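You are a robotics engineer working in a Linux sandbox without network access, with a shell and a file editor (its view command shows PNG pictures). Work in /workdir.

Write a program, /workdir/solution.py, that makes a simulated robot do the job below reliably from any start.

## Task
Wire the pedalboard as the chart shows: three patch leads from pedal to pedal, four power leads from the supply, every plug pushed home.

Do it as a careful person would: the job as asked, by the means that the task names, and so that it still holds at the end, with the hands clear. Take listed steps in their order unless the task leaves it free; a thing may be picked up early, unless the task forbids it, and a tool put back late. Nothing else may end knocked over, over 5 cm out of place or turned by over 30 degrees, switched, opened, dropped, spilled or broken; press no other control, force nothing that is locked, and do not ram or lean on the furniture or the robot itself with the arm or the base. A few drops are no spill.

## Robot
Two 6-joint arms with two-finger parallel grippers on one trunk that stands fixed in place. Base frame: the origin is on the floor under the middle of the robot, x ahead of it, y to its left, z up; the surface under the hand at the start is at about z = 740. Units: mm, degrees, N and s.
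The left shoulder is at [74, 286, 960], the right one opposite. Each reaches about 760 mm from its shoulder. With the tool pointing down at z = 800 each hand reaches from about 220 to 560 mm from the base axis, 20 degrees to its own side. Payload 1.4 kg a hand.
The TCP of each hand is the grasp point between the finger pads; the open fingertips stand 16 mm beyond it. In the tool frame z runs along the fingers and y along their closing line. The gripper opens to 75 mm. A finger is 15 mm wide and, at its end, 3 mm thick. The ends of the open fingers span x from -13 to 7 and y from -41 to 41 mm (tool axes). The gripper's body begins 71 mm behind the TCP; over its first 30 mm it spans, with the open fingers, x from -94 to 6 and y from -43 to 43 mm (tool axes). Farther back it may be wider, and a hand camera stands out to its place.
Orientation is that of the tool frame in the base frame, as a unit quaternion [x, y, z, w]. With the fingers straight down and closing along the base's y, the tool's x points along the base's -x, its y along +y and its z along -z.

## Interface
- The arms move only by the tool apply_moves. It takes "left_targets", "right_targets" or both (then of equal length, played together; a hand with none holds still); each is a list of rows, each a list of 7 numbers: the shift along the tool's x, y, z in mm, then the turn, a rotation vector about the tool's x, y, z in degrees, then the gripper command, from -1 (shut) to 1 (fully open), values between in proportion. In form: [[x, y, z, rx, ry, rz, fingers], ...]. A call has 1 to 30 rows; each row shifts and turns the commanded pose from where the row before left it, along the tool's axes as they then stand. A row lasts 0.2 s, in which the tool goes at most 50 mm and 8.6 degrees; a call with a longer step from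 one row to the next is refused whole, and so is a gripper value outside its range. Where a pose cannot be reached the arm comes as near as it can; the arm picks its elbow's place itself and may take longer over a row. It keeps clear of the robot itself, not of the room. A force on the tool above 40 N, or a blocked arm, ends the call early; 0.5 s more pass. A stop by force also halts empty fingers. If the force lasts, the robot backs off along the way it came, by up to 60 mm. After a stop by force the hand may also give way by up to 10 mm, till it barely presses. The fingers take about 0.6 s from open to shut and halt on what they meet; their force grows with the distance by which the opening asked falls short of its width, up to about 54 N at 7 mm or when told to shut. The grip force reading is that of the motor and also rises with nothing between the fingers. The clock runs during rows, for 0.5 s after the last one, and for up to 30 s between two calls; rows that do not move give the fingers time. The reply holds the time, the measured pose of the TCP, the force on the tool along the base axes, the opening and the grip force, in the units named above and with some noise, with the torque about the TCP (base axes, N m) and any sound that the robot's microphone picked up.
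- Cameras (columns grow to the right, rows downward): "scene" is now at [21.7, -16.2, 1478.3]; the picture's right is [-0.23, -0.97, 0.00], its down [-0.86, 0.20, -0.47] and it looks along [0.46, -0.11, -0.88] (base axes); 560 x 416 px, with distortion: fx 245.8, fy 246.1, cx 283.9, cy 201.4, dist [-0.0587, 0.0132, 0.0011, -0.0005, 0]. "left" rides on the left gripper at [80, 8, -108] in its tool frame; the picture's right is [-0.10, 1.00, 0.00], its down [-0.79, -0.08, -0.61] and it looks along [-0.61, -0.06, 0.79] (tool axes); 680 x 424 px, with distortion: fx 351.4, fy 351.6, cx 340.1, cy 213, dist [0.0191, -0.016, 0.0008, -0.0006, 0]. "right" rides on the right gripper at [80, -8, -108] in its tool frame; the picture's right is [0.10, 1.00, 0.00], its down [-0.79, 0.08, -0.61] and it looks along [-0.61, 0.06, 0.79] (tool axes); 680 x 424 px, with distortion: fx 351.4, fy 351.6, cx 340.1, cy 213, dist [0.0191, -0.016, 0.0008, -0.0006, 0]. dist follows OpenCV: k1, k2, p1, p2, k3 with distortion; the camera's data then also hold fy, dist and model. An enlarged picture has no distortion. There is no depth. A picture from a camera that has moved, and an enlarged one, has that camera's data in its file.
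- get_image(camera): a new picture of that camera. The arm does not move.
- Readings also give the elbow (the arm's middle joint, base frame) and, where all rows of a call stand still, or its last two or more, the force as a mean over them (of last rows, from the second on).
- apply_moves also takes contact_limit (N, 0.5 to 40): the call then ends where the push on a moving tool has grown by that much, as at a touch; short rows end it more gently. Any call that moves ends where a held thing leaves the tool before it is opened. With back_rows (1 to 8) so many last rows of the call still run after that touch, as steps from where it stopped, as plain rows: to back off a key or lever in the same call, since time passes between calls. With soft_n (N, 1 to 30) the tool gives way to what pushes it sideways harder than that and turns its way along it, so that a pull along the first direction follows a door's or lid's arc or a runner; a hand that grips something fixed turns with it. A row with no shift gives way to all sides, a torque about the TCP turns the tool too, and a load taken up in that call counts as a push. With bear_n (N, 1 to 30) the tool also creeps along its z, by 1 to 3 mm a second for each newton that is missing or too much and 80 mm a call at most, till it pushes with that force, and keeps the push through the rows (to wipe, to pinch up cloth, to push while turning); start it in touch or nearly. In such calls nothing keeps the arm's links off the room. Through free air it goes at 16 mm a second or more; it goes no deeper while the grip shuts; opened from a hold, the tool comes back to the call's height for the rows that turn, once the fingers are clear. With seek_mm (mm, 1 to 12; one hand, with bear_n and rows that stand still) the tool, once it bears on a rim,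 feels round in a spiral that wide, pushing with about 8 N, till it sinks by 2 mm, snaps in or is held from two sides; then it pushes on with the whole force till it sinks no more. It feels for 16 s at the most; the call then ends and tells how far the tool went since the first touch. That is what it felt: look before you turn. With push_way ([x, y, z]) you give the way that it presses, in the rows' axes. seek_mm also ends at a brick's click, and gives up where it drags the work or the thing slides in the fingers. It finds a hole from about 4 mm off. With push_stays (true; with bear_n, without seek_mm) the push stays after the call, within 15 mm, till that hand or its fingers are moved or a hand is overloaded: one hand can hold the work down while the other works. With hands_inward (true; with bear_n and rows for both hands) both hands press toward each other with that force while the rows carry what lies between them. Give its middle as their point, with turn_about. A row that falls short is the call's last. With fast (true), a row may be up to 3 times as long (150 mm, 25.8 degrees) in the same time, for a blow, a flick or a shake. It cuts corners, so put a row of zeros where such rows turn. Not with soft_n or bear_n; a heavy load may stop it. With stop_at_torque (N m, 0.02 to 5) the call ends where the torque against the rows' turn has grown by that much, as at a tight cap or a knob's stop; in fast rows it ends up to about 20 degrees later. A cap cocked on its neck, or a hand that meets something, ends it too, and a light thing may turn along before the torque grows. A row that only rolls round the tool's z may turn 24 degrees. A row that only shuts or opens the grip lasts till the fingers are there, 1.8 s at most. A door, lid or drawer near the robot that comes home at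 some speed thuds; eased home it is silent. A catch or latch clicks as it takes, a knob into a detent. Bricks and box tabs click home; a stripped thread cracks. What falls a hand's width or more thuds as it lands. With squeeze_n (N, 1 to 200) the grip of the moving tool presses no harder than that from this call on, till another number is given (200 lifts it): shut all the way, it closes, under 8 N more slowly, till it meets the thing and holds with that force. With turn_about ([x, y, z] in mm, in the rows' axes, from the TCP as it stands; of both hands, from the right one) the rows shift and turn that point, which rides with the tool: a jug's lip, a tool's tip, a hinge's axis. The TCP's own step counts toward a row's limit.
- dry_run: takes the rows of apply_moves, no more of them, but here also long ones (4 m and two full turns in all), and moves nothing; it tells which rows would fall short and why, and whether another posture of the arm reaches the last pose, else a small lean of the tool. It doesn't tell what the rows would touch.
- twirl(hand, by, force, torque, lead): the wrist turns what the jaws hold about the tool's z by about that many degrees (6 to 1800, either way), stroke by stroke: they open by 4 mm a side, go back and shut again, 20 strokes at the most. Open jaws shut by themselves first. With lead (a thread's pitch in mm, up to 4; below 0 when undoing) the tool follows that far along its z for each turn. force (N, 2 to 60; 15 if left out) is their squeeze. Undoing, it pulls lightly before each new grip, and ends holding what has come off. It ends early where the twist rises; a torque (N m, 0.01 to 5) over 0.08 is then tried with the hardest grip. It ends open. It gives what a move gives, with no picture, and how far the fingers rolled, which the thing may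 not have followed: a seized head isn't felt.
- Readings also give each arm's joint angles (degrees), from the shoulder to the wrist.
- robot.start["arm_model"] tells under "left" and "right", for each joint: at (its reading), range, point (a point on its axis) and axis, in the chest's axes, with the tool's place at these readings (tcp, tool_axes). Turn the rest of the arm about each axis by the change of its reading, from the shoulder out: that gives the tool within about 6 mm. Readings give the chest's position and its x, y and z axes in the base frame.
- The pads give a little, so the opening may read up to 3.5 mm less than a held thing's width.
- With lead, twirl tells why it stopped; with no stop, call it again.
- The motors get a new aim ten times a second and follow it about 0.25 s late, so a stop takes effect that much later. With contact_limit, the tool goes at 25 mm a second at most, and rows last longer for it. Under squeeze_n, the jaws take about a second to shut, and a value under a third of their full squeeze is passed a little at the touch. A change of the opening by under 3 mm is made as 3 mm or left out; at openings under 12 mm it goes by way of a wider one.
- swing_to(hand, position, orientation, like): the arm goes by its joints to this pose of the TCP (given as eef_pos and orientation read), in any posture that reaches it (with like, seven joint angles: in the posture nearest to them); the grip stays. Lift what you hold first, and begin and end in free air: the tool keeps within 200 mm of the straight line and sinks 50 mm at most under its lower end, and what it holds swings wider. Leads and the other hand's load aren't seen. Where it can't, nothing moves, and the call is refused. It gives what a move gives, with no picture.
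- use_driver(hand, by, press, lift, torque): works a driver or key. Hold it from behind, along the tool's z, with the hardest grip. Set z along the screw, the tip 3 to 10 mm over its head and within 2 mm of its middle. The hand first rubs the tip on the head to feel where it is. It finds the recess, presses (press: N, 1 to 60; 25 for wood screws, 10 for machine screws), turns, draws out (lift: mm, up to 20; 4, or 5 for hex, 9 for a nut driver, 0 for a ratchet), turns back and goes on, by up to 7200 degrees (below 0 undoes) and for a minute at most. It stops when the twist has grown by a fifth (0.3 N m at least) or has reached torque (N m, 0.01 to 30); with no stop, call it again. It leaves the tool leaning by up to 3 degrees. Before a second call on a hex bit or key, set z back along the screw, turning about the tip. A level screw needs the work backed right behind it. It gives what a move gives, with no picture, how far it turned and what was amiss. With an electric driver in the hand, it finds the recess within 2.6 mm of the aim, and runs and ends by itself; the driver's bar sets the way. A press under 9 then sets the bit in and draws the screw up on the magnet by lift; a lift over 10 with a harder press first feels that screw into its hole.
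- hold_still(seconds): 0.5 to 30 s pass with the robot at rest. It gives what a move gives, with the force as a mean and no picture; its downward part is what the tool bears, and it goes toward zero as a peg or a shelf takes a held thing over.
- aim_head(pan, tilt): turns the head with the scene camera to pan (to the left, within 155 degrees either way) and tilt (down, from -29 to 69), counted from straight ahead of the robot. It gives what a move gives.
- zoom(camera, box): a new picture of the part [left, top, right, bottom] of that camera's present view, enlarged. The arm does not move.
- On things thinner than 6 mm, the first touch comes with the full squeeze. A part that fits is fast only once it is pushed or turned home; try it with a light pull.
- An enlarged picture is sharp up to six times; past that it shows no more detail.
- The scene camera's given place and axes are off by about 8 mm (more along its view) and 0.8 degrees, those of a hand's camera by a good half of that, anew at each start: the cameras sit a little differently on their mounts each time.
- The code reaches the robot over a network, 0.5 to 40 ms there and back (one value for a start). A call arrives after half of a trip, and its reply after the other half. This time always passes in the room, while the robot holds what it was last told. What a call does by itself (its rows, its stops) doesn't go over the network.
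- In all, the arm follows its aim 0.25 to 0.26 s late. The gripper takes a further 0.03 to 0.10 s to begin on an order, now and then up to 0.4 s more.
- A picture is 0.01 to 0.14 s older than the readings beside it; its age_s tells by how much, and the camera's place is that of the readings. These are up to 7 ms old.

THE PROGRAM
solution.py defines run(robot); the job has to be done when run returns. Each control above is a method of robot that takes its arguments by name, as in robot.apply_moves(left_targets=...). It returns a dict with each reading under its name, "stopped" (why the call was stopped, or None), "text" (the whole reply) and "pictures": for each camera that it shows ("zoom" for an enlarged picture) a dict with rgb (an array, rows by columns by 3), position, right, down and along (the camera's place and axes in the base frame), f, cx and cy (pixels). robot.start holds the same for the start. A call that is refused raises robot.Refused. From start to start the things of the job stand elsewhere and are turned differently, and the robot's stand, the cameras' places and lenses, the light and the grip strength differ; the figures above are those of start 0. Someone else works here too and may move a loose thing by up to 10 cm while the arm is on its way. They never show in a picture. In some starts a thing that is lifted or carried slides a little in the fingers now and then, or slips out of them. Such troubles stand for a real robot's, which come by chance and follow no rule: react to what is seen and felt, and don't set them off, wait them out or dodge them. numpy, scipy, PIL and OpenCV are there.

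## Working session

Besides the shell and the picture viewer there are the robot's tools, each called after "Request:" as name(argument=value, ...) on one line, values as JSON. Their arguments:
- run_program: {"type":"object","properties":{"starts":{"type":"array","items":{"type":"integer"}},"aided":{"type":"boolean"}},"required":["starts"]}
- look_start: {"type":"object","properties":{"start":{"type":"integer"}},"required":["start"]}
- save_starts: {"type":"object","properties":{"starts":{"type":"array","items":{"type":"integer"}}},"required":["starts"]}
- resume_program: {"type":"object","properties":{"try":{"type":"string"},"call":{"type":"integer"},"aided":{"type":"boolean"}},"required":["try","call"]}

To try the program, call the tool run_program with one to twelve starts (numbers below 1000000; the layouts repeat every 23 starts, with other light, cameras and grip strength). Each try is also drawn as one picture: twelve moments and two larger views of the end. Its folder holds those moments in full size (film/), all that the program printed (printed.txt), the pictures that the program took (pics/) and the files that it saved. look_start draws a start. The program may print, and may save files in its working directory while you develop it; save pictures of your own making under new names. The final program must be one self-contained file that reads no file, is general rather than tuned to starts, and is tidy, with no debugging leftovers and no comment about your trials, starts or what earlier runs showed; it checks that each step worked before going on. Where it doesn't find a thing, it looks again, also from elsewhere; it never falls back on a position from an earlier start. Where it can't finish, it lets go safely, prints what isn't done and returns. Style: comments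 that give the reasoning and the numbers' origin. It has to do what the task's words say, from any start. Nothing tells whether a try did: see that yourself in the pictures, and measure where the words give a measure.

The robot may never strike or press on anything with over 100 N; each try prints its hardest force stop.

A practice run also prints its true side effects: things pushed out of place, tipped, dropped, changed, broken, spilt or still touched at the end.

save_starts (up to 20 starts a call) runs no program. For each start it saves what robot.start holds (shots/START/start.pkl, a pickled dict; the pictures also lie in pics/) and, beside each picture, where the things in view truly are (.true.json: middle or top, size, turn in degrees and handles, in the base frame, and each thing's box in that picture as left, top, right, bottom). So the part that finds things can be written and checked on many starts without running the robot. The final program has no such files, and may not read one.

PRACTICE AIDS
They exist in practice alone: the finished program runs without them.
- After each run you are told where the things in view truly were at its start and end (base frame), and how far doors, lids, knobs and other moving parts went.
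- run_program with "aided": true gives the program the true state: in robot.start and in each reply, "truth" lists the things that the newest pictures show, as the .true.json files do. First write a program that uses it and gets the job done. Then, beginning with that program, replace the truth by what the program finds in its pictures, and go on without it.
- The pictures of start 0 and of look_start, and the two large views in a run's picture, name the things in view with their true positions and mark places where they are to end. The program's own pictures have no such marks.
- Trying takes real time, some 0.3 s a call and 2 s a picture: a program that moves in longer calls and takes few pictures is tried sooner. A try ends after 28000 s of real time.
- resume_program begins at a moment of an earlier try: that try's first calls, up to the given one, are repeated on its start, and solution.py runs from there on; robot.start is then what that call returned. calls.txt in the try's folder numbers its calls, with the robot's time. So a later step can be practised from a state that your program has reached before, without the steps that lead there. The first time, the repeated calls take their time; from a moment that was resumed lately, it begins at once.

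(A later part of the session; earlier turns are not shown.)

```bash
cd /workdir/dev; cat p3.py
```

```text
# ---------------------------------------------------------------------------------------------
# Choosing what to do next. Costs are rough marks for risk: 0 is a plain case, 10 a poor one.

NEVER = 1000.
CARRY = 45.         # the TCP's height while it carries: the plug passes 25 mm over those in their sockets
HOVER = 45.         # from this high over a grasp the hand camera sees the whole plug past the fingers
STAGE = -72.        # the TCP's x where a plug comes down before its socket
# Ways to take a plug, each as (skew, lean, tilt): turned against it (the closing fingers set it
# straight), leaning away from the board or, below 0, from the robot's plate, and more upright,
# which lifts the camera over that plate.
STYLES = np.array([(skew, 0, tilt) for skew in (0, -8, 8, -16, 16) for tilt in (30, 20)]
                  + [(0, lean, tilt) for lean in (-25, -15, 15, 25) for tilt in (30, 20)]
                  + [(0, 0, 0), (0, 0, -20), (0, -20, 0), (0, 0, 45)], float)

Style = namedtuple('Style', 'skew lean tilt lift')            # skew is near 180 to take a plug backwards
Grasp = namedtuple('Grasp', 'arm style aside')                # the hand comes down and goes up so far aside
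Step = namedtuple('Step', 'cost lead plug grasp socket way')    # to a socket by a way, or laid down at its end


def opening_for(kind, skew):
    """5.5 mm to spare on each side, and more where the pads stand slantwise."""
    return kind.width + 11 + 15 * np.abs(np.sin(skew * RAD))


def grip_pose(kind, middle, heading, skew=0., lean=0., tilt=30., lift=0.):
    """The tool's pose that takes a plug. The fingers' lowest corner, 16.5 mm under the TCP, goes down
    to 0.7 mm over the plug's underside. Tilted by 30 degrees the pads' middle is 6.5 mm ahead of
    the TCP; at 20 degrees the fingers overhang more and have to stay farther from the pedal."""
    turned = heading + skew
    roll = -lean * np.sign(np.sin(turned * RAD))
    pads = middle + towards(heading) * (kind.body / 2 - kind.grip)
    ahead, height = np.interp(tilt, (-20, 20, 30, 45), (0, 8, 6.5, 9)), 17.2 - kind.width / 2 - ramp(tilt, 30, 45) + lift
    dip = (opening_for(kind, skew) / 2 - 2) * np.abs(np.sin(lean * RAD))      # a leaning hand's lower finger
    over = apply(about(EZ, turned) @ about(EX, roll), np.multiply.outer(height, EZ) - np.multiply.outer(ahead, EX))
    return pads + over + np.multiply.outer(dip, EZ), posture(turned, tilt, roll)


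def hand_outline(opening):
    """Points on the outside of the fingers, the gripper's body and the camera, in the tool's frame.
    A finger is a blade that grows forward (-x) and thicker from its tip."""
    points = [corners(np.linspace(front, 5.5, 2 + int((5.5 - front) / 12)), (-opening / 2 - thick, opening / 2 + thick), (z,))
              for z, front, thick in ((16, -6, 3), (8, -13, 5), (0, -20, 6.5), (-10, -30, 8), (-20, -41, 12),
                                      (-30, -51, 16), (-42, -70, 21), (-52, -75, 25))]
    points += [corners((-75, -35, 6), (-43, 0, 43), (-60, -85)), corners((65, 95), (-24, 24), (-103, -130))]
    return np.concatenate(points)


def socket_costs(arm, socket):
    """The cost of putting a plug into this socket, for each of the STYLES that it may be held in.
    A nearly straight elbow can't push well, and a push needs room in the wrist's range. Beyond
    the middle of the board an arm leaves the other one no way to hold the board."""
    kind, costs = TAKES[socket], np.full(len(STYLES), NEVER)
    for tilt in (30., 20.) if kind is PATCH else (30.,):      # a power plug is too short for 20 degrees
        home, R = grip_pose(kind, np.array([-kind.body / 2, SOCKETS[socket], 0]), 0., tilt=tilt)
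        q, margin = arm.solve(np.array([(STAGE, SOCKETS[socket], CARRY), home - (kind.pin + 9) * EX, home + 6 * EX]), R)
        if margin.min() > 2:
            costs[STYLES[:, 2] == tilt] = 8 * ramp(q[2, 2], 50, 10) + 2 * ramp(margin.min(), 12, 2)
    return costs + (arm.side * SOCKETS[socket] < 0) * (2.5 if kind is PATCH else 5)


def hits_board(p, R, opening, seated):
    """Whether the hand comes within 3 mm of the board's plate, pedals, knobs or plugs in their sockets."""
    x, y, z = np.moveaxis(p[..., None, :] + hand_outline(opening) @ back(R), -1, 0)
    hit = (x > -11) & (np.abs(y) < 318) & (z < -15)
    hit |= (np.abs(y) < 296) & (((x > -3) & (z < 25)) | ((x > 24) & (z < 46) & (np.abs(y) > 92)))
    for socket in seated:
        kind = TAKES[socket]
        hit |= (x > -kind.body - kind.relief - 8) & (np.abs(y - SOCKETS[socket]) < 11) & (z < 10)
    return hit.any(-1)


class Planner:
    """Weighs the possible steps on the table as one look shows it."""

    def __init__(self, arms, head, plan, leads, seated, misses):
        self.arms, self.plan, self.leads, self.seated, self.misses = arms, plan, leads, seated, misses
        self.reach = {(arm, socket): socket_costs(arm, socket) for arm in arms for socket in TAKES if socket not in seated}
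        # A finished lead is stiff enough to stand out from its sockets as an arch, 40 mm over the
        # table and at most 170 mm far. It is what shows of its colour there besides the loose leads.
        masks = {colour: ramp(mask, .45, .8) for colour, mask in plan.masks.items()}
        arches = np.zeros(plan.rgb.shape[:2], np.float32)
        for colour in {line.colour for line in CHART if set(line[1:]) <= set(seated)}:
            arch = masks[colour] * (np.abs(plan.places - (-95, 0, 0))[..., :2] < (75, 280)).all(-1)
            for lead in (lead for lead in leads if lead.colour == colour):
                plan.draw(arch, lead.course, 0, 11)
                for plug in lead.plugs:
                    plan.draw(arch, np.array([root(KIND[colour], plug), plug.middle + 8 * towards(plug.heading)]), 0, 19)
            arches = np.maximum(arches, arch)
        overhead = plan.read(cv2.blur(arches, (3, 3)), head.drop(plan.places * [1, 1, 0], plan.HEIGHT))
        self.room = np.minimum(cv2.distanceTransform(np.uint8(overhead < .5), cv2.DIST_L2, 5), 100)
        self.cables = np.max(list(masks.values()), 0) * (1 - cv2.dilate(arches, np.ones((3, 3))))
        self.bodies = cv2.morphologyEx(self.cables, cv2.MORPH_OPEN, cv2.getStructuringElement(cv2.MORPH_ELLIPSE, (8, 8)))
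        for lead in leads:        # bare metal has the table's grey, so the pins are drawn in
            kind = KIND[lead.colour]
            for plug in lead.plugs:
                plan.draw(self.bodies, plug.middle + np.outer([kind.body / 2 + 4, kind.body / 2 + kind.pin - 2], towards(plug.heading)), .6, 5)

    def under_arch(self, middle, heading):
        """1 if a plug that lies so, or the fingers round it, would hook an arch when lifted; 0 if surely not."""
        X = middle[..., None, :] + np.array([[-14], [0], [14]]) * towards(heading)[..., None, :]
        return ramp(self.plan.read(self.room, X).min(-1), 24, 6)

    def clutter(self, kind, middle, heading):
        """How much of where the two fingers come down is taken by cables, and by plugs."""
        spots = corners(np.linspace(-11, 11, 8) + kind.body / 2 - kind.grip, np.linspace(2.5, 9.5, 4) + kind.width / 2, (0,))
        X = middle[..., None, None, :] + np.array([spots, spots * [1, -1, 1]]) @ back(about(EZ, heading))[..., None, :, :]
        return [self.plan.read(image, X).mean(-1).max(-1) for image in (self.cables, self.bodies)]

    def grasp_costs(self, arm, kind, middle, heading, backwards=False, seated=None):
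        """For plugs that lie so, the cost of each of the STYLES, and the arm's posture in it."""
        middle = middle * [1, 1, 0] + (TABLE + kind.width / 2) * EZ
        p, R = grip_pose(kind, middle[:, None], heading[:, None], *(STYLES + [180 * backwards, 0, 0]).T)
        q, margin = arm.solve(p, R)
        margin = np.minimum.reduce([margin] + [arm.solve(p + (z - p[..., 2:]) * EZ, R, q)[1] for z in (10, CARRY)])
        blocked = (margin < 1.5) | hits_board(p, R, kind.width + 12, self.seated if seated is None else seated)
        cables, bodies = self.clutter(kind, middle, heading)
        cost = ((6 * cables + 25 * bodies + 3 * self.under_arch(middle, heading))[:, None] + np.abs(STYLES - STYLES[0]) @ [.12, .12, .04]
                + ramp(margin, 10, 0) + ramp(q[..., 2], 30, 5))
        return np.where(blocked, NEVER, cost), q

    def grasps(self, lead, plug, sockets=(None,), backwards=False):
        """Each arm's best way to take this plug for each of these sockets: (cost, grasp, socket, posture)."""
        kind, found = KIND[lead.colour], []
        # A patch plug is tall enough to be taken above a cable beside it.
        lift = 2.5 if kind is PATCH and self.clutter(kind, plug.middle, plug.heading)[0] > .08 else 0.
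        for arm in self.arms:
            (costs,), (q,) = self.grasp_costs(arm, kind, plug.middle[None], np.array([plug.heading]), backwards)
            # Something lies over a plug that shows badly; and what has failed may fail again.
            costs += 15 * max(.95 - plug.score, 0) + sum(4 if who is arm else 2 for who, where in self.misses
                                                         if norm(where - plug.middle) < 12)
            for socket in sockets:
                total = costs + self.reach.get((arm, socket), 0)
                i = total.argmin()
                if total[i] < NEVER:
                    style = Style(*STYLES[i] + [180 * backwards, 0, 0], lift)
                    cost, aside = self.way_in(arm, kind, plug, style)
                    found.append((total[i] + cost, Grasp(arm, style, aside), socket, q[i]))
        return found

    def way_in(self, arm, kind, plug, style):
        """Where the hand comes down, seen from the plug, and what that costs. To a plug under an
        arch it slides in from the side, and the fingers push the arch out of the way."""
        if not self.under_arch(plug.middle, plug.heading):
            return 0, np.zeros(3)
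        aside = np.multiply.outer(np.arange(0, 61, 10), towards(np.arange(0., 360, 30))).reshape(-1, 3)
        p, R = grip_pose(kind, plug.middle, plug.heading, *style)
        blocked = (arm.solve(p + aside + 7 * EZ, R)[1] < 1) | hits_board(p + aside + 7 * EZ, R, kind.width + 12, self.seated)
        costs = norm(aside) / 25 + 12 * self.under_arch(plug.middle + aside, plug.heading) + NEVER * blocked
        return costs.min(), aside[costs.argmin()]

    def finishing_costs(self, colour, first, middle, heading):
        """The cost of bringing a lead's last plug, lying so, to its socket. It has to turn in from
        the side of that socket, or the cable would cross itself in a tight loop."""
        second, costs = partner(first), np.full(len(middle), NEVER)
        for arm in self.arms:
            if self.reach[arm, second].min() < NEVER:
                cost = self.grasp_costs(arm, KIND[colour], middle, heading, seated=[*self.seated, first])[0]
                costs = np.minimum(costs, (cost + self.reach[arm, second]).min(1))
        return costs + np.where(onward(first) * wrap(heading) < -20, NEVER, 0)

    @staticmethod
    def dragging(colour, plug, other, socket, style):
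        """Ways to a socket for a patch plug, whose lead is too stiff to hang: straight there; or
        along the board, so that the rest trails towards the second socket; or first away from the
        board, which draws the rest into the open. With them, how each leaves the other plug."""
        kind, length, s = KIND[colour], CABLE[colour], onward(socket)
        start, end = np.array([min(plug.middle[0], STAGE), plug.middle[1], CARRY]), np.array([STAGE, SOCKETS[socket], CARRY])
        ways = np.array([[start, (2 * start + end) / 3, (start + 2 * end) / 3, end]]
                        + [[start, end + s * ahead * EY, end - s * beyond * EY, end]
                           for ahead, beyond in ((0, 70), (110, 0), (110, 60), (190, 70))]
                        + [[start, end - s * beyond * EY - 110 * EX, end - s * beyond * EY, end] for beyond in (0, 90)])
        headings = wrap(plug.heading + style.skew) * np.array([1, .7, .4, 0])
        poses = posture(headings, style.tilt, -style.lean * np.sign(headings[0]) * np.array([1, .5, 0, 0]))
        # The other plug is drawn along as by a string, and at the end the cable's stiffness swings it
        # out. That of the short leads leaves it within 24 degrees of the socket's axis, turned by 38 at most.
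        place, heading = np.tile(root(kind, other) * [1, 1, 0], (len(ways), 1)), np.full(len(ways), other.heading)
        anchor = outlet(socket)
        hands = [(hand * [1, 1, 0] - 10 * EX, 70) for i in range(3) for hand in np.linspace(ways[:, i], ways[:, i + 1], 20)]
        hands += [(hand, 36) for hand in np.linspace(hands[-1][0], anchor, 10)]
        for hand, height in hands:
            drawn = np.maximum(norm(place - hand) - .97 * np.sqrt(length ** 2 - height ** 2), 0)
            way = bearing(place - hand)
            place = place - towards(way) * drawn[:, None]
            heading = heading + wrap(way - heading) * (1 - np.exp(-drawn / 25))
        limp = ramp(length, 150, 300)
        place = anchor + towards(180 + np.clip(wrap(bearing(place - anchor) - 180), -24 - 56 * limp, 24 + 56 * limp)) * norm(place - anchor)[:, None]
        slack = ramp(norm(place - anchor) / length, .85, .55) * limp      # a slack cable lies anyhow
        heading = 180 + np.clip(wrap(heading - 180), -38 - 100 * limp, 38 + 100 * limp)
        return ways, poses, place + towards(heading) * (kind.body / 2 + kind.relief - 2), heading, slack

    @staticmethod
    def hanging(colour, plug, other, socket, style):
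        """Ways to a socket for a power plug. Its lead is lifted until it hangs, which draws it out
        from under any arch, and is let down over the arches, the other plug first. That one hangs
        65 mm behind the hand, tips over against the hand's way and stays as far as the cable lets it."""
        kind, length, s = KIND[colour], CABLE[colour], onward(socket)
        x, along, top = corners((-80, -105, -130), length * np.array([.15, .3, .45, .6]), (length + 10,)).T
        over, end = np.c_[x, SOCKETS[socket] + s * along, top], np.array([STAGE, SOCKETS[socket], CARRY])
        start = np.r_[plug.middle[:2], CARRY + 15]
        ways = np.stack(np.broadcast_arrays(start, np.array([min(start[0], -90), start[1], top[0]]), over, end), 1)
        headings = wrap(plug.heading + style.skew) * np.array([1, .4, 0, 0])
        # So high up the wrist reaches only with the hand more nearly level.
        poses = posture(headings, np.array([style.tilt, 52, 52, style.tilt]), -style.lean * np.sign(headings[0]) * np.array([1, 0, 0, 0]))
        chord = (over - 65 * EX + 12 * s * EY - outlet(socket)) * [1, 1, 0]
        share = np.minimum(norm(chord) / length, .9)
        heading = bearing(chord) - s * 190 * (1 - share)       # the slack bows out, away from the board
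        place = outlet(socket) + towards(bearing(chord)) * (share * length)[:, None]
        return ways, poses, place + towards(heading) * (kind.body / 2 + kind.relief - 2), heading, ramp(share, .75, .5)

    def starts(self, lead):
        """Steps that put a first plug of this loose lead in, weighed with the second to follow."""
        steps, travel = [], self.dragging if KIND[lead.colour] is PATCH else self.hanging
        sockets = [socket for line in CHART if line.colour == lead.colour and not set(line) & set(self.seated) for socket in line[1:]]
        # Leads with no plug beyond the reach of the arches to come should go first.
        hurry = 4 * min(ramp(np.hypot(plug.middle[0] / 170, plug.middle[1] / 290), 1.1, .9) for plug in lead.plugs)
        for plug in lead.plugs:
            other = next((p for p in lead.plugs if p is not plug), plug)
            for cost, grasp, socket, _ in self.grasps(lead, plug, sockets):
                start = plug._replace(middle=plug.middle + grasp.aside)
                ways, poses, middle, heading, slack = travel(lead.colour, start, other, socket, grasp.style)
                # The other plug may lie 15 degrees off the forecast; at the worst it has to be laid anew.
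                then = [self.finishing_costs(lead.colour, socket, middle, heading + off) for off in (-15, 15)]
                total = (cost + 4 - hurry + 10 * (other is plug) + norm(np.diff(ways[..., :2], axis=1)).sum(1) / 150
                         + np.minimum(then, 7).mean(0) + 3 * slack + 5 * self.under_arch(middle, heading)
                         + 10 * self.plan.read(self.plan.off_table, middle) + NEVER * (grasp.arm.solve(ways, poses)[1].min(1) < 1))
                i = total.argmin()
                steps.append(Step(total[i], lead, plug, grasp, socket, list(zip(ways[i], poses))))
                dbg.forecast[id(steps[-1].way)] = i, ways[i, 2, :2], middle[i, :2], wrap(heading[i])  #DBG
        return steps

    def finishes(self, lead):
        """Steps that put the last plug of this lead in."""
        return [Step(cost, lead, plug, grasp, socket, [(np.array([STAGE, SOCKETS[socket], CARRY]), posture(0., grasp.style.tilt))])
                for plug in lead.plugs if onward(lead.socket) * plug.heading > -20
                for cost, grasp, socket, _ in self.grasps(lead, plug, [partner(lead.socket)])]

    def shifts(self, lead, plug, seated=None):
        """Steps that only lay this plug where it can be taken better."""
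        kind = KIND[lead.colour]
        if lead.socket:       # on the curve that the cable takes by itself towards the second socket
            s = onward(lead.socket)
            off, share, bend = corners(np.arange(20, 71, 10), (.75, .85, .93), (10, 25, 40)).T
            heading = s * (180 - off - bend)
            middle = (outlet(lead.socket) + towards(s * (180 - off)) * (share * CABLE[lead.colour])[:, None]
                      + towards(heading) * (kind.body / 2 + kind.relief))
            then = self.finishing_costs(lead.colour, lead.socket, middle, heading)
            # The stiff cable of a short lead pushes a plug back that is laid far to the side.
            then += 4 * ramp(CABLE[lead.colour], 300, 150) * (ramp(off + bend, 60, 100) + ramp(share, .9, .7))
            turn = heading % 360 - plug.heading % 360
        else:
            x, dy, turn = corners(np.arange(-200, -60, 25), np.arange(-90, 91, 30), (-40, 0, 40)).T
            middle, heading = np.c_[x, np.clip(plug.middle[1] + dy, -300, 300), 0 * x], plug.heading + turn
            then = np.min([self.grasp_costs(arm, kind, middle, heading, seated=seated)[0].min(1) for arm in self.arms], 0)
            then += np.abs(turn) / 40
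        middle[:, 2] = TABLE + kind.width / 2
        cables, bodies = (self.plan.read(cv2.blur(image, (21, 21)), middle) for image in (self.cables, self.bodies))
        then += (10 * cables + 20 * bodies + 30 * self.under_arch(middle, heading) + 20 * self.plan.read(self.plan.off_table, middle)
                 + norm((middle - plug.middle)[:, :2]) / 150)
        steps = []
        for cost, grasp, _, q0 in self.grasps(lead, plug) + self.grasps(lead, plug, backwards=True):
            start = np.r_[plug.middle[:2], middle[0, 2]]
            p, R = grip_pose(kind, start, plug.heading, *grasp.style)
            p, R = middle + about(EZ, turn) @ (p - start), about(EZ, turn) @ R
            q, margin = grasp.arm.solve(p, R)
            margin = np.minimum(margin, grasp.arm.solve(p + (CARRY - p[:, 2:]) * EZ, R, q)[1])
            blocked = (margin < 2) | (np.abs(grasp.arm.turn(q0, q) - turn) > 90) | hits_board(p, R, kind.width + 12, self.seated)
            total = cost + 5 + then + np.where(blocked, NEVER, 0)
            i = total.argmin()
            steps.append(Step(total[i], lead, plug, grasp, None, [(p[i], R[i])]))
        return steps

    def steps(self):
        """All steps that may come next, the best first."""
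        def best():
            return min([step.cost for step in steps], default=NEVER)

        patches = [socket for socket, kind in TAKES.items() if kind is PATCH]
        due = POWER if set(patches) <= set(self.seated) else PATCH
        begun = [lead for lead in self.leads if lead.socket]
        loose = [lead for lead in self.leads if not lead.socket]
        steps = []
        if not self.seated:       # a power plug close under the patch sockets must come out first
            for lead in loose:
                for plug in lead.plugs if KIND[lead.colour] is POWER else ():
                    cost = min(self.grasp_costs(arm, POWER, plug.middle[None], np.array([plug.heading + turn]), seated=patches)[0].min()
                               for arm in self.arms for turn in (0, 180))
                    if cost == NEVER:
                        steps += [step._replace(cost=step.cost - 50) for step in self.shifts(lead, plug, patches)]
        for lead in begun:
            steps += self.finishes(lead)
            if best() > 5:
                steps += [step for plug in lead.plugs for step in self.shifts(lead, plug)]
        if best() > 20:       # two leads half in at once would be in each other's way, so that costs more
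            steps += [step._replace(cost=step.cost + 10 * len(begun)) for lead in loose if KIND[lead.colour] is due
                      for step in self.starts(lead)]
        if best() > 20:       # move a plug that is due, or one that crowds it
            wanted = [plug for lead in self.leads if KIND[lead.colour] is due for plug in lead.plugs]
            steps += [step._replace(cost=step.cost + 10) for lead in loose for plug in lead.plugs
                      if any(norm(plug.middle - other.middle) < 40 for other in wanted) for step in self.shifts(lead, plug)]
        return sorted((step for step in steps if step.cost < NEVER / 2), key=lambda step: step.cost)


def partner(socket):
    line, = (line for line in CHART if socket in line)
    return line.left if socket == line.right else line.right


def outlet(socket):
    """Where the cable leaves the plug in this socket."""
    return np.array([-TAKES[socket].body - TAKES[socket].relief, SOCKETS[socket], 0])


def onward(socket):
    """1 if this socket's partner is to the left of it, else -1."""
    return np.sign(SOCKETS[partner(socket)] - SOCKETS[socket])
```

```bash
cd /workdir/dev; sed -n 1,300p p4.py
```

```text
# ---------------------------------------------------------------------------------------------
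# Doing it.

HOME = 2.2      # a plug that is home measures as standing out by 0.5 mm, give or take 0.6

class Board:
    """The board's frame: where it stood in the base frame when first seen, and how it has slid since."""

    def __init__(self):
        self.origin, self.axes = np.zeros(3), np.eye(3)
        self.shift, self.turn = np.zeros(3), np.eye(3)

    def from_base(self, p, R):
        return ((p - self.origin) @ self.axes - self.shift) @ self.turn, self.turn.T @ self.axes.T @ R


class Hold(namedtuple('Hold', 'kind middle axes')):
    """A held plug, in the tool's frame."""

    def aligned(self):
        """The pin's tip in the tool's frame, and the tool's axes that point the pin into the board."""
        along = self.axes[:, 0]
        return self.middle + along * (self.kind.body / 2 + self.kind.pin), rotm(np.cross(posture(0.) @ along, EX)) @ posture(0.)


def body_corners(kind, middle, axes, spare):
    l, w = kind.body / 2 + spare, kind.width / 2 + spare / 2
    return middle + corners((-l, l), (-w, w), (-w, w)) @ axes.T


class Push:
    """A held plug at its socket's mouth, and the pushes that take it in. They are level, since a side
    force jams the pin. Each eases off again, for the robot takes a lasting one for a blocked arm."""
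    DOWN = np.array([-.2, 0, -1])       # the way the other hand presses: down, and a little against the push

    def __init__(self, arm, hold, mouth):
        self.arm, self.kind, self.mouth = arm, hold.kind, mouth
        self.tip, self.R = hold.aligned()
        self.lag, self.snaps, self.bracing = arm.aim - arm.q, arm.snaps, None

    def depth(self):
        p, R = self.arm.pose(pushing=True)
        return (p + R @ self.tip - self.mouth)[0]

    def snapped(self):
        return self.arm.snaps > self.snaps

    def press(self, ahead, *forces):
        """Aims so far ahead of where the pin is, and with these forces in turn. Gives the way made.
        A firm push wiggles the plug by 2 degrees and 2.5 N, which saves a third of the force."""
        arm, before, aims, others = self.arm, self.depth(), [], None
        target = self.mouth + (before + ahead) * EX
        q = arm.solve(target - self.R @ self.tip, self.R, arm.q)[0]
        for i, force in enumerate(forces):
            y, z, _ = towards(90. * i) * (force == max(forces) >= 9)
            R = rotm([0, 2 * z * RAD, 2 * y * RAD]) @ self.R
            wiggle = arm.solve(target - R @ self.tip, R, q)[0] - q
            wiggle /= max(np.abs(wiggle).max() / 6, 1)        # a nearly straight elbow would swing far
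            aims.append(q + self.lag + wiggle + arm.give(q, self.mouth, [force, 2.5 * y, 2.5 * z]))
        if self.bracing:
            q, give = self.bracing        # past 20 degrees of give the robot would take the joint for blocked
            others = [q + give * np.clip(force - 2, 0, 20 / np.abs(give).max()) for force in forces]
        try:
            arm.send(aims, others)
        except Miss:      # the robot has stopped the push, which leaves the plug where it is
            pass
        p, Q = arm.pose(pushing=True)  #DBG
        dbg.log('    F', max(forces), p + Q @ self.tip - self.mouth, rotv(Q @ self.R.T) / RAD, *([arm.other.pose(True)[0] - arm.other.model(self.bracing[0])[0]] if self.bracing else []))  #DBG
        return self.depth() - before

    def enter(self):
        """Light pushes; whether the pin has found the hole. A patch plug slides in by 11 mm freely. A
        power plug stalls at 3.5 mm, which is within the error of its measured place, but then gives
        way by some 1.5 mm under 7.5 N, as it does not on the rim."""
        for _ in range(5):
            if self.press(5, 1.5, 1.5) < 2.5:
                break
        gain = self.press(5, 4.5, 4.5) + self.press(5, 7.5, 7.5, 7.5, 3)
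        return self.snapped() or (self.depth() > 8 if self.kind is PATCH else self.depth() + 2 * gain > 3.5) or self.holds()

    def holds(self):
        """A pull of about 2 N; whether the pin stays in. If not, it ends clear of the mouth."""
        before = self.depth()
        self.press(-14, 0, 0, 0)
        return self.depth() > before - 5

    def brace(self):
        """Sets the other hand's fingertips on the supply's bare top, as near this socket as leaves both
        hands room. Of the poses that it can reach it takes the one in which its wrist gives least."""
        helper, y = self.arm.other, self.mouth[1]
        point = np.array([45, np.clip(y + 190 * helper.side, -48, 48), TOP])
        inward, tilt, lean = corners(np.arange(0, 51, 10), np.arange(5, 56, 10), np.arange(0, 41, 10)).T
        R = posture(-helper.side * inward, tilt, -helper.side * lean)
        p = point - R @ [5, 0, 16]
        over = p + [0, 30 * helper.side, 50]
        q, margin = helper.solve(p, R)
        margin = np.minimum(margin, helper.solve(over, R, q)[1])
        hand = p[:, None] + hand_outline(0) @ back(R)
        apart = np.where(hand[..., 2] > 55, helper.side * (hand[..., 1] - y), NEVER).min(1)     # the pushing hand takes 43
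        give = helper.give(q, point, self.DOWN)
        cost = (np.abs(give).max(1) + lean / 40 + 2 * ramp(q[:, 2], 45, 15) + ramp(margin, 15, 3) + ramp(apart, 80, 58)
                + NEVER * ((margin < 3) | (apart < 58) | hits_board(p + 5 * EZ, R, 0, ())))
        i = cost.argmin()
        dbg.log('  brace', point[1], inward[i], tilt[i], lean[i], 'give', np.abs(give[i]).max(), 'apart', apart[i], 'q', q[i], cost[i])  #DBG
        if cost[i] < NEVER:
            helper.width = 0
            helper.go((over[i], R[i]), (p[i] + 8 * EZ, R[i]), swing=True)
            self.bracing = q[i], give[i]

    def drive(self, most):
        """Harder and harder, up to this force, until the plug snaps home; whether it has.

        Left to itself the board slides from 19 N on in its middle and from 13 N at its ends, where
        it turns about the far end; the plugs take 12 to 25 N. So the other hand holds the board
        down. It can't if this arm has reached across to its side."""
        y = self.mouth[1]
        if not self.snapped() and self.arm.side * y > 0:
            self.brace()
        if not self.bracing:
            most = np.interp(abs(y), (0, 140, 280), (15.5, 12, 9))
        force = min(10.5, most)
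        for _ in range(12):
            # If the plug seems to be past home, the board or the fingers have slid; a new grip does better.
            if self.snapped() or self.depth() > self.kind.pin + (5 if force < 21 else 0) or force > most:
                break
            if self.press(5, force - 4, *[force] * 8, .6 * force, 3) < 2.5 and not self.snapped():
                force += np.clip(most - force, .1, 2.5)
        if self.snapped():        # that is some 2 mm short of home
            force = min(force, 18)
            self.press(3, force - 4, *[force] * 5, .6 * force, 3)
        self.press(0, 1.5, 0, 0)
        dbg.log('  pushed', y, self.snapped(), force, self.depth())  #DBG
        return self.snapped()


class Job:
    def __init__(self, robot):
        self.robot, self.board = robot, Board()
        self.arms = left, right = [Arm(robot, self.board, name) for name in ('left', 'right')]
        left.other, right.other = right, left
        self.seated = {}      # socket: how far its plug still stands out; 0 is home
        self.snapped = set()  # the sockets in which a plug was heard to snap
        self.misses = []      # (arm, place) of the plugs with which a step failed
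        self.head = None      # the scene camera's whole view, in the board's frame

    # Getting to know the board and the arms.

    def park(self, arm):
        """Beside the shoulder, out of the scene camera's view of the table."""
        arm.go(self.board.from_base(np.array([170., 480 * arm.side, 1000]), posture(30. * arm.side)), swing=True)

    def scene(self, X):
        return View(self.robot.zoom(camera='scene', box=self.head.box(X))).at(self.head.p, self.head.R)

    def locate_board(self):
        for pan, tilt in ((0, 62), (0, 55), (15, 60), (-15, 60)):
            self.robot.aim_head(pan=pan, tilt=tilt)
            given = View(self.robot.get_image(camera='scene'))
            origin, axes, share = find_board(given)
            self.head = given.at((given.p - origin) @ axes, axes.T @ given.R)
            seen, marks, _ = resect(self.scene(corners((-10, 130), (-300, 300), (TABLE, 30))), 8, 1, (32, 10, 3))
            dbg.log('board', share, marks)  #DBG
            if marks >= 12:
                self.head = given.at(seen.p, seen.R)
                axes = given.R @ seen.R.T
                self.board.origin = np.r_[(given.p - axes @ seen.p)[:2], SOCKET_HEIGHT]
                self.board.axes = about(EZ, bearing(axes[:, 0]))
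                return
        raise Miss('the pedalboard was not found')

    def calibrate(self, arm):
        """Looks at the board with the wrist turned different ways, which tells the errors apart."""
        pictures, good = [], 0
        for x, y, z, heading, tilt in ((-40, 140, 150, 0, 10), (-120, 200, 70, -55, 25), (-50, 120, 50, 0, 25),
                                       (-170, 120, 30, 0, 3), (-130, 60, 70, 55, 25), (-150, 140, 60, 0, 35), (-90, 220, 110, -25, 20),
                                       (-90, 40, 110, 25, 20), (-100, 140, 80, 0, 30)):
            pose = np.array([x, y * arm.side, z], float), posture(heading * arm.side, tilt)
            if arm.solve(*pose)[1] < 8:
                continue
            arm.go(pose, swing=True)
            good += arm.look()[1] is not None
            pictures.append(arm.wide)
            if good >= 4 and len(pictures) >= 5 and arm.learn_fingertips(pictures):
                break
        self.park(arm)
        if good < 2:
            raise Miss(f'the {arm.name} hand camera did not see the board')

    def follow_board(self, shift, turn):
        turn = about(EZ, turn)
        self.board.shift, self.board.turn = self.board.shift + self.board.turn @ shift, self.board.turn @ turn
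        self.head = self.head.at((self.head.p - shift) @ turn, turn.T @ self.head.R)

    def watch(self):
        """Two enlarged halves of the table from the head. If the board has moved, its frame follows."""
        for attempt in range(4):
            views = [self.scene(corners((-310, 16), ys, (TABLE, TOP))) for ys in ((-420, 12), (-12, 420))]
            slid = board_shift(views, 8)
            dbg.log('slid', slid)  #DBG
            if slid:
                if norm(slid[0]) + 4 * abs(slid[1]) > 1:       # 1 degree is 4 mm at the outer sockets
                    self.follow_board(*slid)
                return [view.at(self.head.p, self.head.R) for view in views]
            if attempt:       # it has been moved far: back to the paint
                given = View(self.robot.get_image(camera='scene'))
                origin, axes, _ = find_board(given)
                origin, axes = (origin - given.p) @ given.R @ self.head.R.T + self.head.p, self.head.R @ given.R.T @ axes
                self.follow_board(origin * [1, 1, 0], bearing(axes[:, 0]))
            slid = board_shift([self.scene(corners((-40, 160), (-330, 330), (TABLE, 30)))], 28)
            if slid:
                self.follow_board(*slid)
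        raise Miss('the pedalboard is out of sight')

    def outlooks(self):
        """Views of the table: twice from the head and, should those not do, from each hand."""
        yield self.watch()
        yield self.watch()
        for y, heading in ((140, 0), (60, 40), (230, -40)):
            for arm in self.arms:
                pose = np.array([-130, y * arm.side, 150.]), posture(heading * arm.side, -20.)
                if arm.solve(*pose)[1] > 3:
                    arm.width = 75
                    arm.go(pose, swing=True)
                    view = arm.look()[0]
                    self.park(arm)
                    yield [view]

    def survey(self, views):
        """The table as these views show it: its plan, and the leads that still have a loose end."""
        plan, eye = Plan(views, np.array([-320, -430]), np.array([20, 430])), views[0]
        leads = []
        for colour, kind in KIND.items():
            lines = [line for line in CHART if line.colour == colour and not set(line[1:]) <= set(self.seated)]
            if not lines:
                continue
            in_sockets = [eye.drop(np.array([-kind.body / 2, SOCKETS[socket], 0]), plan.HEIGHT) for socket in self.seated]
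            plugs = [plug for plug in plan.plugs(colour) if all(norm(plug.middle - place) > 12 for place in in_sockets)]
            found = []
            for socket in (socket for line in lines for socket in line[1:] if socket in self.seated):
                start = eye.drop(np.array([2 - kind.body - kind.relief, SOCKETS[socket], 0]), plan.HEIGHT)
                steps = plan.follow(colour, start, 180., CABLE[colour] + 45)
                found += [(*plan.join(steps, colour, plug), socket, [plug]) for plug in plugs]
            for i, plug in enumerate(plugs[:-1]):
                steps = plan.follow(colour, root(kind, plug), plug.heading + 180, CABLE[colour] + 45)
                found += [(*plan.join(steps, colour, other), None, [plug, other]) for other in plugs[i + 1:]]
            # A lead with one end hidden is still a lead, but only for want of a whole one.
            found += [(40 + 30 * (1.2 - plug.score), np.zeros((0, 3)), None, [plug]) for plug in plugs if plug.score > .9]
            taken, loose = [], sum(not set(line) & set(self.seated) for line in lines)
            for cost, course, socket, ends in sorted(found, key=lambda lead: lead[0]):
                if cost < 50 and (socket or loose) and not any(end is other for end in [*ends, socket] if end for other in taken):
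                    leads.append(Lead(colour, ends, socket, course))
                    dbg.log(' lead', colour, socket, round(cost), [(p.middle[:2].round(), round(p.heading), round(p.score, 2)) for p in ends])  #DBG
                    taken += [*ends, socket]
                    loose -= socket is None
        dbg.survey(self, plan, leads, views)  #DBG
        return plan, leads

    # Taking a plug and laying it down.

    def measure(self, arm, kind, middle, axes, spread, turn):
        """The edge fit of a plug that lies or sits near this pose; also the camera's view."""
        p, R = arm.pose()
        view = arm.in_room(arm.zoom((body_corners(kind, middle, axes, 7) - p) @ R))
        return *fit_plug(view, kind, middle, axes, spread, turn), view

    def take(self, colour, plug, grasp):
        arm, kind = grasp.arm, KIND[colour]
        lying = TABLE + kind.width / 2
        guess, axes = np.r_[plug.middle[:2], lying], about(EZ, plug.heading)
        p, R = grip_pose(kind, guess, plug.heading, *grasp.style)
        arm.width = opening_for(kind, grasp.style.skew)
        arm.go((np.r_[p[:2], 70], R), (p + (HOVER + 14 * grasp.aside.any()) * EZ, R), swing=True)
        view = arm.look()[0]
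        plan = Plan([view], plug.middle - 60, plug.middle + 60)
        near = [other for other in plan.plugs(colour, plug.heading + np.arange(-20., 21, 10)) if norm(other.middle - plug.middle) < 25]
        dbg.hover(plan, plug, near)  #DBG
        if near:      # in this slanting view a plug's outline seems 4 mm farther off than its body is
            seen = view.drop(min((other.middle - 4 * towards(heading_of(R)) for other in near), key=lambda at: norm(at - plug.middle)), lying)
            guesses = [seen] if norm(seen - guess) < 4 else [guess, seen]
        elif plan.read(cv2.blur(plan.masks[colour], (11, 11)), plug.middle) > .3:      # it is there, but partly hidden
            guesses = [guess]
        else:
            raise Miss('it no longer lies where it was seen')
        middle, turned, strength, view = max((self.measure(arm, kind, guess, axes, (3, 1.5, 5), (12, 5, 5)) for guess in guesses),
                                             key=lambda fit: fit[2])
        dbg.log('  hover', (middle - plug.middle) @ axes, *[(middle - guess) @ axes for guess in guesses], 'z', middle[2] - lying, rotv(axes.T @ turned) / RAD, strength)  #DBG
        if strength < 1.3 or norm(view.drop(middle, lying) - guesses).min() > 7:      # weak edges, or those of something else
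            middle, turned = guesses[0], axes
        elif middle[2] - lying < 2.5:       # it lies on the table, and the fit is least sure of its distance
            middle = view.drop(middle, np.clip(middle[2], lying - .7, lying))
        return self.close_on(grasp, kind, middle, turned)

    def close_on(self, grasp, kind, middle, axes):
        arm, heading = grasp.arm, bearing(axes[:, 0])
        p, R = grip_pose(kind, middle, heading, *grasp.style)
        q, margin = arm.solve(p, R, arm.q)
        if margin < 1:        # the last joint is at its limit: stay a little more askew
            R = about(EZ, -arm.side * np.sign(q[5]) * (1 - max(margin, -8))) @ R
        detour = [(p + grasp.aside + height * EZ, R) for height in (HOVER + 14, 19) if grasp.aside.any()]
```

```bash
cd /workdir/dev; sed -n 301,560p p4.py; cat dbg.py; cat build.sh sum.sh
```

```text
        arm.send(arm.route(*detour, (p + 19 * EZ, R)))
        arm.settle(p + 14 * EZ, R, 2, 3)
        left = arm.settle(p, R, 1.5, 2)
        dbg.log('  down', left @ about(EZ, heading), arm.reply[arm.name + '_force'])  #DBG
        if left[2] < -4.5:
            raise Miss('a finger came down on something')
        arm.grip(0)
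        dbg.log('  grip', arm.opening, (arm.pose()[0] - p) @ about(EZ, heading))  #DBG
        if not kind.width - 2.5 < arm.opening < kind.width + 1:       # the pads give about 1 mm
            raise Miss(f'the fingers closed at {arm.opening:.1f} mm, not on the plug alone')
        p, R = arm.pose()
        along = axes[:, 0] @ R * [1, 0, 1]
        along /= norm(along)
        across = EY * -np.sign(along[0])
        return Hold(kind, (middle - p) @ R * [1, 0, 1], np.array([along, across, np.cross(along, across)]).T)

    def check_hold(self, arm, hold):
        """Measures the plug between the fingers; their flat pads leave it free only in their plane."""
        kind = hold.kind
        if arm.opening < kind.width - 2.5:
            raise Miss('the plug has slipped out')
        view = arm.in_tool(arm.zoom(body_corners(*hold, 7)))
        middle, axes, strength = fit_plug(view, kind._replace(width=kind.held), *hold[1:], (2, .7, 2), (1.5, 4, .7))
        dbg.log('  hold', (middle - hold.middle) @ hold.axes, rotv(hold.axes.T @ axes) / RAD, strength, 'at', middle @ posture(0.).T, arm.opening)  #DBG
        # Its distance, told by its size alone, is no surer than what was known before.
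        return Hold(kind, view.p + (middle - view.p) * (1 + norm(hold.middle - view.p) / norm(middle - view.p)) / 2, axes)

    def let_go(self, arm, kind):
        arm.grip(kind.width + 9)
        p, R = arm.pose()
        arm.go((p + 20 * EZ, R), (np.r_[p[:2], CARRY + 10], R))

    def lay(self, arm, kind, p, R):
        """Sets the held plug down with the tool in this pose."""
        arm.carry((np.r_[p[:2], CARRY], R), (p + 10 * EZ, R))
        arm.settle(p + EZ, R, 2, 1)
        self.let_go(arm, kind)

    # Putting a plug in.

    def sight(self, arm, socket):
        """Where the arm has to reckon this socket's mouth, by what its own camera shows."""
        mouth = SOCKETS[socket] * EY
        for again in (False, True):
            view, seen = arm.look()
            if seen:
                target = view.p + view.R @ seen.R.T @ (mouth - seen.p)
                dbg.log('  target', target - mouth)  #DBG
                if again or norm(target - mouth) < 3:
                    return target
            if not again:
                self.watch()
        raise Miss(f'the hand camera does not see {socket}')

    def insert(self, arm, hold, socket):
        """From above the socket, with a plug in the hand, until it is in."""
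        # The mouth guides a pin from 2 mm off. The height is the least sure, so after a miss that
        # is varied first.
        for i, (dy, dz) in enumerate(((0, 0), (0, 0), (0, -1.6), (0, 1.6), (1.6, 0), (-1.6, 0), (0, -3.2), (0, 3.2))):
            if i in (0, 1, 4):
                mouth = self.sight(arm, socket)
            hold = self.check_hold(arm, hold)
            tip, R = hold.aligned()
            target = mouth + (0, dy, dz)
            if i == 0:
                arm.go((target + (-16, 0, 18) - R @ tip, R), (target - 9 * EX - R @ tip, R))
            arm.settle(target - 5.5 * EX - R @ tip, R, 1.5, 3)
            for depth in (-4, -2.5, -1):      # small steps, in which no joint has to turn back
                arm.nudge(target + depth * EX - R @ tip, R)
                dbg.log('     step', depth, arm.pose()[0] + arm.pose()[1] @ tip - target)  #DBG
            dbg.mark(self, arm, hold, target, socket)  #DBG
            push = Push(arm, hold, target)
            if push.enter() and self.seat(push, socket):
                return
            arm.go((target - 8 * EX - R @ tip, R))
        raise Miss(f'the pin did not find {socket}')

    def seat(self, push, socket):
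        """Drives the plug in as far as it goes, and notes how far that is. False if it isn't in at all."""
        self.seated[socket] = 3
        if push.drive(18 if socket in self.snapped else 28):      # a plug snaps only once
            self.seated[socket] = 0
            self.snapped.add(socket)
        elif (depth := push.depth()) > 6 or push.holds():
            self.seated[socket] = np.clip(push.kind.pin - depth, 3, push.kind.pin - 3)
            push.press(0, 0, 0)
        else:
            del self.seated[socket]
        if push.bracing:
            self.withdraw(push.arm.other)
        return socket in self.seated

    def gap(self, arm, socket):
        """How far the plug in this socket stands out. Its body sinks 1 mm into the socket's rim."""
        kind, expected = TAKES[socket], self.seated[socket]
        home = np.array([1 - kind.body / 2, SOCKETS[socket], 0])
        middle, axes, strength, view = self.measure(arm, kind, home - expected * EX, np.eye(3), (2.5, .7, 2.5), (10, 2, 1.5))
        dbg.log('  seat', socket, middle - home, view.drop(middle, 0) - home, rotv(axes) / RAD, strength)  #DBG
        return (home - view.drop(middle, 0))[0]

    def push_home(self, arm, socket):
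        """Takes hold of a plug that stands out of its socket, and pushes it home."""
        kind = TAKES[socket]
        grasp = Grasp(arm, Style(0., 0., STYLES[socket_costs(arm, socket).argmin(), 2], 0.), np.zeros(3))
        p, R = grip_pose(kind, np.array([-kind.body / 2 - self.seated[socket], SOCKETS[socket], 0]), 0., *grasp.style)
        arm.width = opening_for(kind, 0)
        arm.go((np.r_[p[:2], 70], R), (p + HOVER * EZ, R), swing=True)
        mouth = self.sight(arm, socket)
        gap = np.clip(self.gap(arm, socket), 0, kind.pin)
        if socket in self.snapped and gap < HOME:
            self.seated[socket] = 0
            return
        if gap > 5:
            self.snapped.discard(socket)
        try:
            hold = self.close_on(grasp, kind, mouth - (kind.body / 2 + gap) * EX, np.eye(3))
        except Miss:
            if arm.opening < 3:       # the plug has fallen out
                del self.seated[socket]
            raise
        p, R = arm.pose()
        if not self.seat(Push(arm, hold, (p + R @ hold.aligned()[0]) * [0, 1, 1] + mouth * EX), socket):
            self.insert(arm, hold, socket)
        self.let_go(arm, kind)
        if self.seated[socket] and gap < 1:       # it looks home and goes no farther
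            self.seated[socket] = 0

    def inspect(self):
        """Looks at all plugs from close by, and notes those that no longer are home."""
        for arm in self.arms:
            arm.width = 75
            for y in (208 * arm.side, 76 * arm.side):
                arm.go((np.array([-45, y, 65]), posture(0.)), swing=True)
                bare = find_marks(arm.look()[0], 3)[0]
                for socket in [socket for socket in self.seated if abs(SOCKETS[socket] - y) < 62]:
                    if (norm(bare - SOCKETS[socket] * EY) < 1).any():       # the socket's ring shows
                        self.seated[socket] = 3
                    elif (gap := self.gap(arm, socket)) > HOME:
                        self.seated[socket] = gap
            self.park(arm)

    # The whole job.

    def perform(self, step):
        arm = step.grasp.arm
        hold = self.take(step.lead.colour, step.plug, step.grasp)
        p, R = arm.pose()
        if step.grasp.aside.any():
            arm.carry((p + 7 * EZ, R), (p + step.grasp.aside + 7 * EZ, R))
        p = p + step.grasp.aside
        if step.socket is None:
            arm.carry((np.r_[p[:2], CARRY], R))
            self.lay(arm, hold.kind, *step.way[0])
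            return
        arm.carry((p + 25 * EZ, R))
        hold = self.check_hold(arm, hold)
        arm.carry((np.r_[p[:2], CARRY], R), *step.way)
        self.insert(arm, hold, step.socket)
        self.let_go(arm, hold.kind)

    def withdraw(self, arm):
        p, R = arm.pose()
        arm.send(arm.arc(arm.aim, arm.solve(np.r_[p[:2], max(p[2] + 10, 80)], R, arm.q)[0]))
        self.park(arm)

    def put_down(self, arm, planner, step):
        """Lays a held plug down. One whose lead is half in goes back to where it lay. Any other stays
        close by, for its stiff cable would push other leads off the table if it were drawn back."""
        kind, (p, R) = KIND[step.lead.colour], arm.pose()
        if p[0] > STAGE and p[2] < CARRY - 10:
            arm.go((p - 8 * EX, R), (np.r_[STAGE, p[1], CARRY], R))
            p, R = arm.pose()
        if step.lead.socket:
            lying = np.r_[step.plug.middle[:2], TABLE + kind.width / 2] + step.grasp.aside
            return self.lay(arm, kind, *grip_pose(kind, lying, step.plug.heading, *step.grasp.style))
        dx, dy, turn = corners(np.arange(0, -121, -20), np.arange(-60, 61, 30), (0, -30, 30, -60, 60)).T
        places, Q = np.c_[min(p[0], STAGE) + dx, p[1] + dy, 0 * dx + TABLE + 18], about(EZ, turn) @ R
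        blocked = (arm.solve(places, Q, arm.q)[1] < 1) | hits_board(places, Q, 22, self.seated)
        i = np.argmin(np.hypot(dx, dy) / 40 + np.abs(turn) / 30 + 6 * planner.under_arch(places, heading_of(Q)) + NEVER * blocked)
        self.lay(arm, kind, places[i], Q[i])

    def clear(self):
        """Opens the fingers, and takes both arms off the table."""
        for arm in self.arms:
            for _ in range(3):
                try:
                    if arm.pose()[0][2] < 150 or arm.width == 0:
                        arm.grip(max(arm.width, 22))
                        self.withdraw(arm)
                    break
                except Miss as why:
                    print(f'{arm.name} arm: {why}')

    def next_plug(self):
        """Looks the table over, and takes the best step that it finds."""
        for views in self.outlooks():
            planner = Planner(self.arms, views[0], *self.survey(views), self.seated, self.misses)
            if steps := planner.steps():
                break
        else:
            return False
        step, arm = steps[0], steps[0].grasp.arm
        dbg.step(self, steps)  #DBG
        try:
            self.perform(step)
            self.park(arm)
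        except Miss:
            self.misses.append((arm, step.plug.middle))
            if arm.width == 0 and arm.opening > 3 and arm.pose()[0][2] > TABLE + 28 and step.socket not in self.seated:
                self.put_down(arm, planner, step)
            raise
        return True

    def wire(self):
        for arm in self.arms:
            self.park(arm)
        self.locate_board()
        for arm in self.arms:
            self.calibrate(arm)
        self.work()

    def work(self):
        pushes, inspected = [], False
        for _ in range(60):
            dbg.checkpoint(self)  #DBG
            socket = next((socket for socket, gap in self.seated.items() if gap and pushes.count(socket) < 3), None)
            try:
                if socket:
                    pushes.append(socket)
                    arm = min(self.arms, key=lambda arm: socket_costs(arm, socket).min() - np.sign(arm.side * SOCKETS[socket]) * 5)
                    self.watch()
                    self.push_home(arm, socket)
                    self.park(arm)
                elif len(self.seated) < len(TAKES):
                    inspected = False
                    if not self.next_plug():
                        print('No loose plug can be taken.')
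                        return
                elif not inspected:
                    self.inspect()
                    inspected = True
                else:
                    return
            except Miss as why:
                print(f'Once more, for {why}')
                dbg.log('MISS', why)  #DBG
                self.clear()


def run(robot):
    job = Job(robot)
    job = dbg.begin(job)  #DBG
    try:
        job.wire()
    except (Miss, robot.Refused) as why:
        print(f'Stopped: {why}')
        job.clear()
    open_sockets = [socket for line in CHART for socket in line[1:] if job.seated.get(socket) != 0]
    print('Not done: ' + ', '.join(open_sockets) if open_sockets else 'All seven leads are in.')
    dbg.end(job)  #DBG
"""Recording for development only."""
import pickle, time, copy, os, sys, numpy as np, cv2
np.set_printoptions(precision=1,suppress=True,linewidth=220,legacy='1.25')
lags=[]; ON=False; forecast={}; N=[0]; T0=time.time(); F=None; CALLS=[0]; NOW=[0]; RESUME=None; STOP=99; ROUND=[0]
def fmt(a):
    if isinstance(a,(float,np.floating)): return '%.2f'%a
    if isinstance(a,(list,tuple)): return '('+' '.join(map(fmt,a))+')'
    if isinstance(a,np.ndarray): return '['+' '.join('%.1f'%x for x in a.ravel())+']'
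    return str(a)
def log(*a):
    s=' '.join(map(fmt,a))
    if F: F.write(s+'\n'); F.flush()
    elif not ON: print(s)
def pack(v):
    v=copy.copy(v); v.rgb=cv2.imencode('.png',v.rgb)[1]; return v
def unpack(v):
    v=copy.copy(v); v.rgb=cv2.imdecode(v.rgb,1); return v
def save(tag,x):
    if not ON: return
    N[0]+=1; pickle.dump(x,open('d%03d_%s.pkl'%(N[0],tag),'wb')); log('   <d%03d>'%N[0])
class Rec:
    def __init__(s,r): s.r=r; s.start=r.start; s.Refused=r.Refused
    def __getattr__(s,n):
        def f(**k):
            CALLS[0]+=1; r=getattr(s.r,n)(**k); NOW[0]=r.get('t',NOW[0]); return r
        return f
def attach(job,robot):
    job.robot=robot
    for a in job.arms: a.robot=robot
def begin(job):
    global ON,F
    ON=True; F=open('log.txt','w'); robot=Rec(job.robot)
    if RESUME:
        job,CALLS[0]=pickle.load(open(RESUME,'rb')); job.wire=job.work
    attach(job,robot); return job
def end(job): log('END calls',CALLS[0],'t',NOW[0],'real',time.time()-T0,'cpu',time.process_time()); print('calls',CALLS[0],'real',round(time.time()-T0))
def checkpoint(job):
    if not ON: return
    ROUND[0]+=1
    r=job.robot; attach(job,None); w=job.__dict__.pop('wire',None)
    for a in job.arms: a.reply={k:v for k,v in a.reply.items() if k!='pictures'}
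    pickle.dump((job,CALLS[0]),open('ck%03d.pkl'%CALLS[0],'wb')); attach(job,r)
    log('== round',ROUND[0],'call',CALLS[0],'t',NOW[0],'real',time.time()-T0)
    if ROUND[0]>STOP: raise sys.modules[type(job).__module__].Miss('debug stop')
def mark(job,*a):
    if not ON: return
    r=job.robot; attach(job,None); w=job.__dict__.pop('wire',None)
    for x in job.arms: x.reply={k:v for k,v in x.reply.items() if k!='pictures'}
    pickle.dump((job,CALLS[0],a),open('mk%03d.pkl'%CALLS[0],'wb')); attach(job,r); log('  mark',CALLS[0])
def load(robot,f):
    global ON,F
    ON=True; F=open('log.txt','w'); job,CALLS[0],a=pickle.load(open(f,'rb')); attach(job,Rec(robot)); return (job,*a)
def reply(r):
    x=[l for l in r['text'].split('\n') if l and not l.startswith(('left','right','t:','chest','head')) and (r['stopped'] or not l.startswith('(stops so') or 'heard' in l)]
    x=[l for l in x if r['stopped'] or not l.startswith('stops so')]+[l for l in r['text'].split('\n') if 'reach' in l]
    if x: log('  !',x)
def fit(view,*a): save('fit',(pack(view),*a)) if ON else None
def hover(plan,plug,near):
    log('  near',[((p.middle-plug.middle)[:2],p.heading-plug.heading,p.score) for p in near]); save('hover',(plan.rgb,plan.low,plug,near))
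def push(force,tip,rot,arm): log('    F',force,tip,rot,np.array(arm.reply[arm.name+'_force']))
def survey(job,plan,leads,views):
    if not ON: return
    save('survey',([pack(v) for v in views],dict(job.seated),leads))
    im=plan.rgb[...,::-1].copy()
    for l in leads:
        for p in l.course[::2]:
            i,j=np.round(p[:2]-plan.low).astype(int)
            if 0<=i<im.shape[0] and 0<=j<im.shape[1]: im[i,j]=(0,255,0)
        for p in l.plugs:
            a=(p.middle[:2]-plan.low)[::-1]; d=np.array([np.sin(np.radians(p.heading)),np.cos(np.radians(p.heading))])
            cv2.line(im,tuple(map(int,a)),tuple(map(int,a+d*22)),(255,0,255),1)
    cv2.imwrite('plan%02d.png'%ROUND[0],im[::-1,::-1])
def step(job,steps):
    for s in steps[:3]:
        log(' step' if s is steps[0] else '    or',s.cost,s.lead.colour,s.plug.middle[:2],s.plug.heading,s.grasp.arm.name,s.grasp.style,s.grasp.aside[:2],s.socket,(s.way[-1][0],np.degrees(np.arctan2(-s.way[-1][1][0,1],s.way[-1][1][1,1]))) if s.socket is None else forecast.get(id(s.way),''))
    forecast.clear()
#!/bin/bash
# build.sh [python lines for the dev wrapper]  |  build.sh final
cd /workdir; cat dev/p1.py dev/p2.py dev/p3.py dev/p4.py > dev/main.py
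if [ "$1" = final ]; then grep -v '#DBG$' dev/main.py > solution.py
else printf "import sys; sys.path.insert(0,'/workdir/dev')\nimport dbg\n$1\nfrom main import run\n" > solution.py; fi
#!/bin/bash
# one line per round
for d in "$@"; do echo "## $d"; awk '
/^== round/ {if(l)print l; l=sprintf("r%s c%s",$3,$5); n=0}
/^ step/ {s=$0; sub(/^ step /,"",s); gsub(/\.[0-9]+/,"",s); sub(/ \([0-9]+ \[.*/,"",s); sub(/ \[0 0\]/,"",s); sub(/ \(0 0 30 0\)/,"",s); sub(/None.*/,"LAY",s); l=l" "s}
/  mark/ {n++}
/pushed/ {l=l sprintf(" | %s%s %sN d%.0f",(n>1? n"x ":""),($3=="True"?"ok":"NO"),int($4),$5)}
/stops so far/ {l=l (/40 N \(the/?" F!":" b")}
/out of reach,/ {l=l" R!"}
/caught/ {l=l" CAUGHT"}
/^  seat/ {g=$0; sub(/^[^]]*\] \[/,"",g); split(g,a," "); l=l" g"a[1]}
/^MISS/ {l=l" "substr($0,1,70)}
/^END/ {print l; print $0}' /workdir/runs/$d/log.txt; done
```

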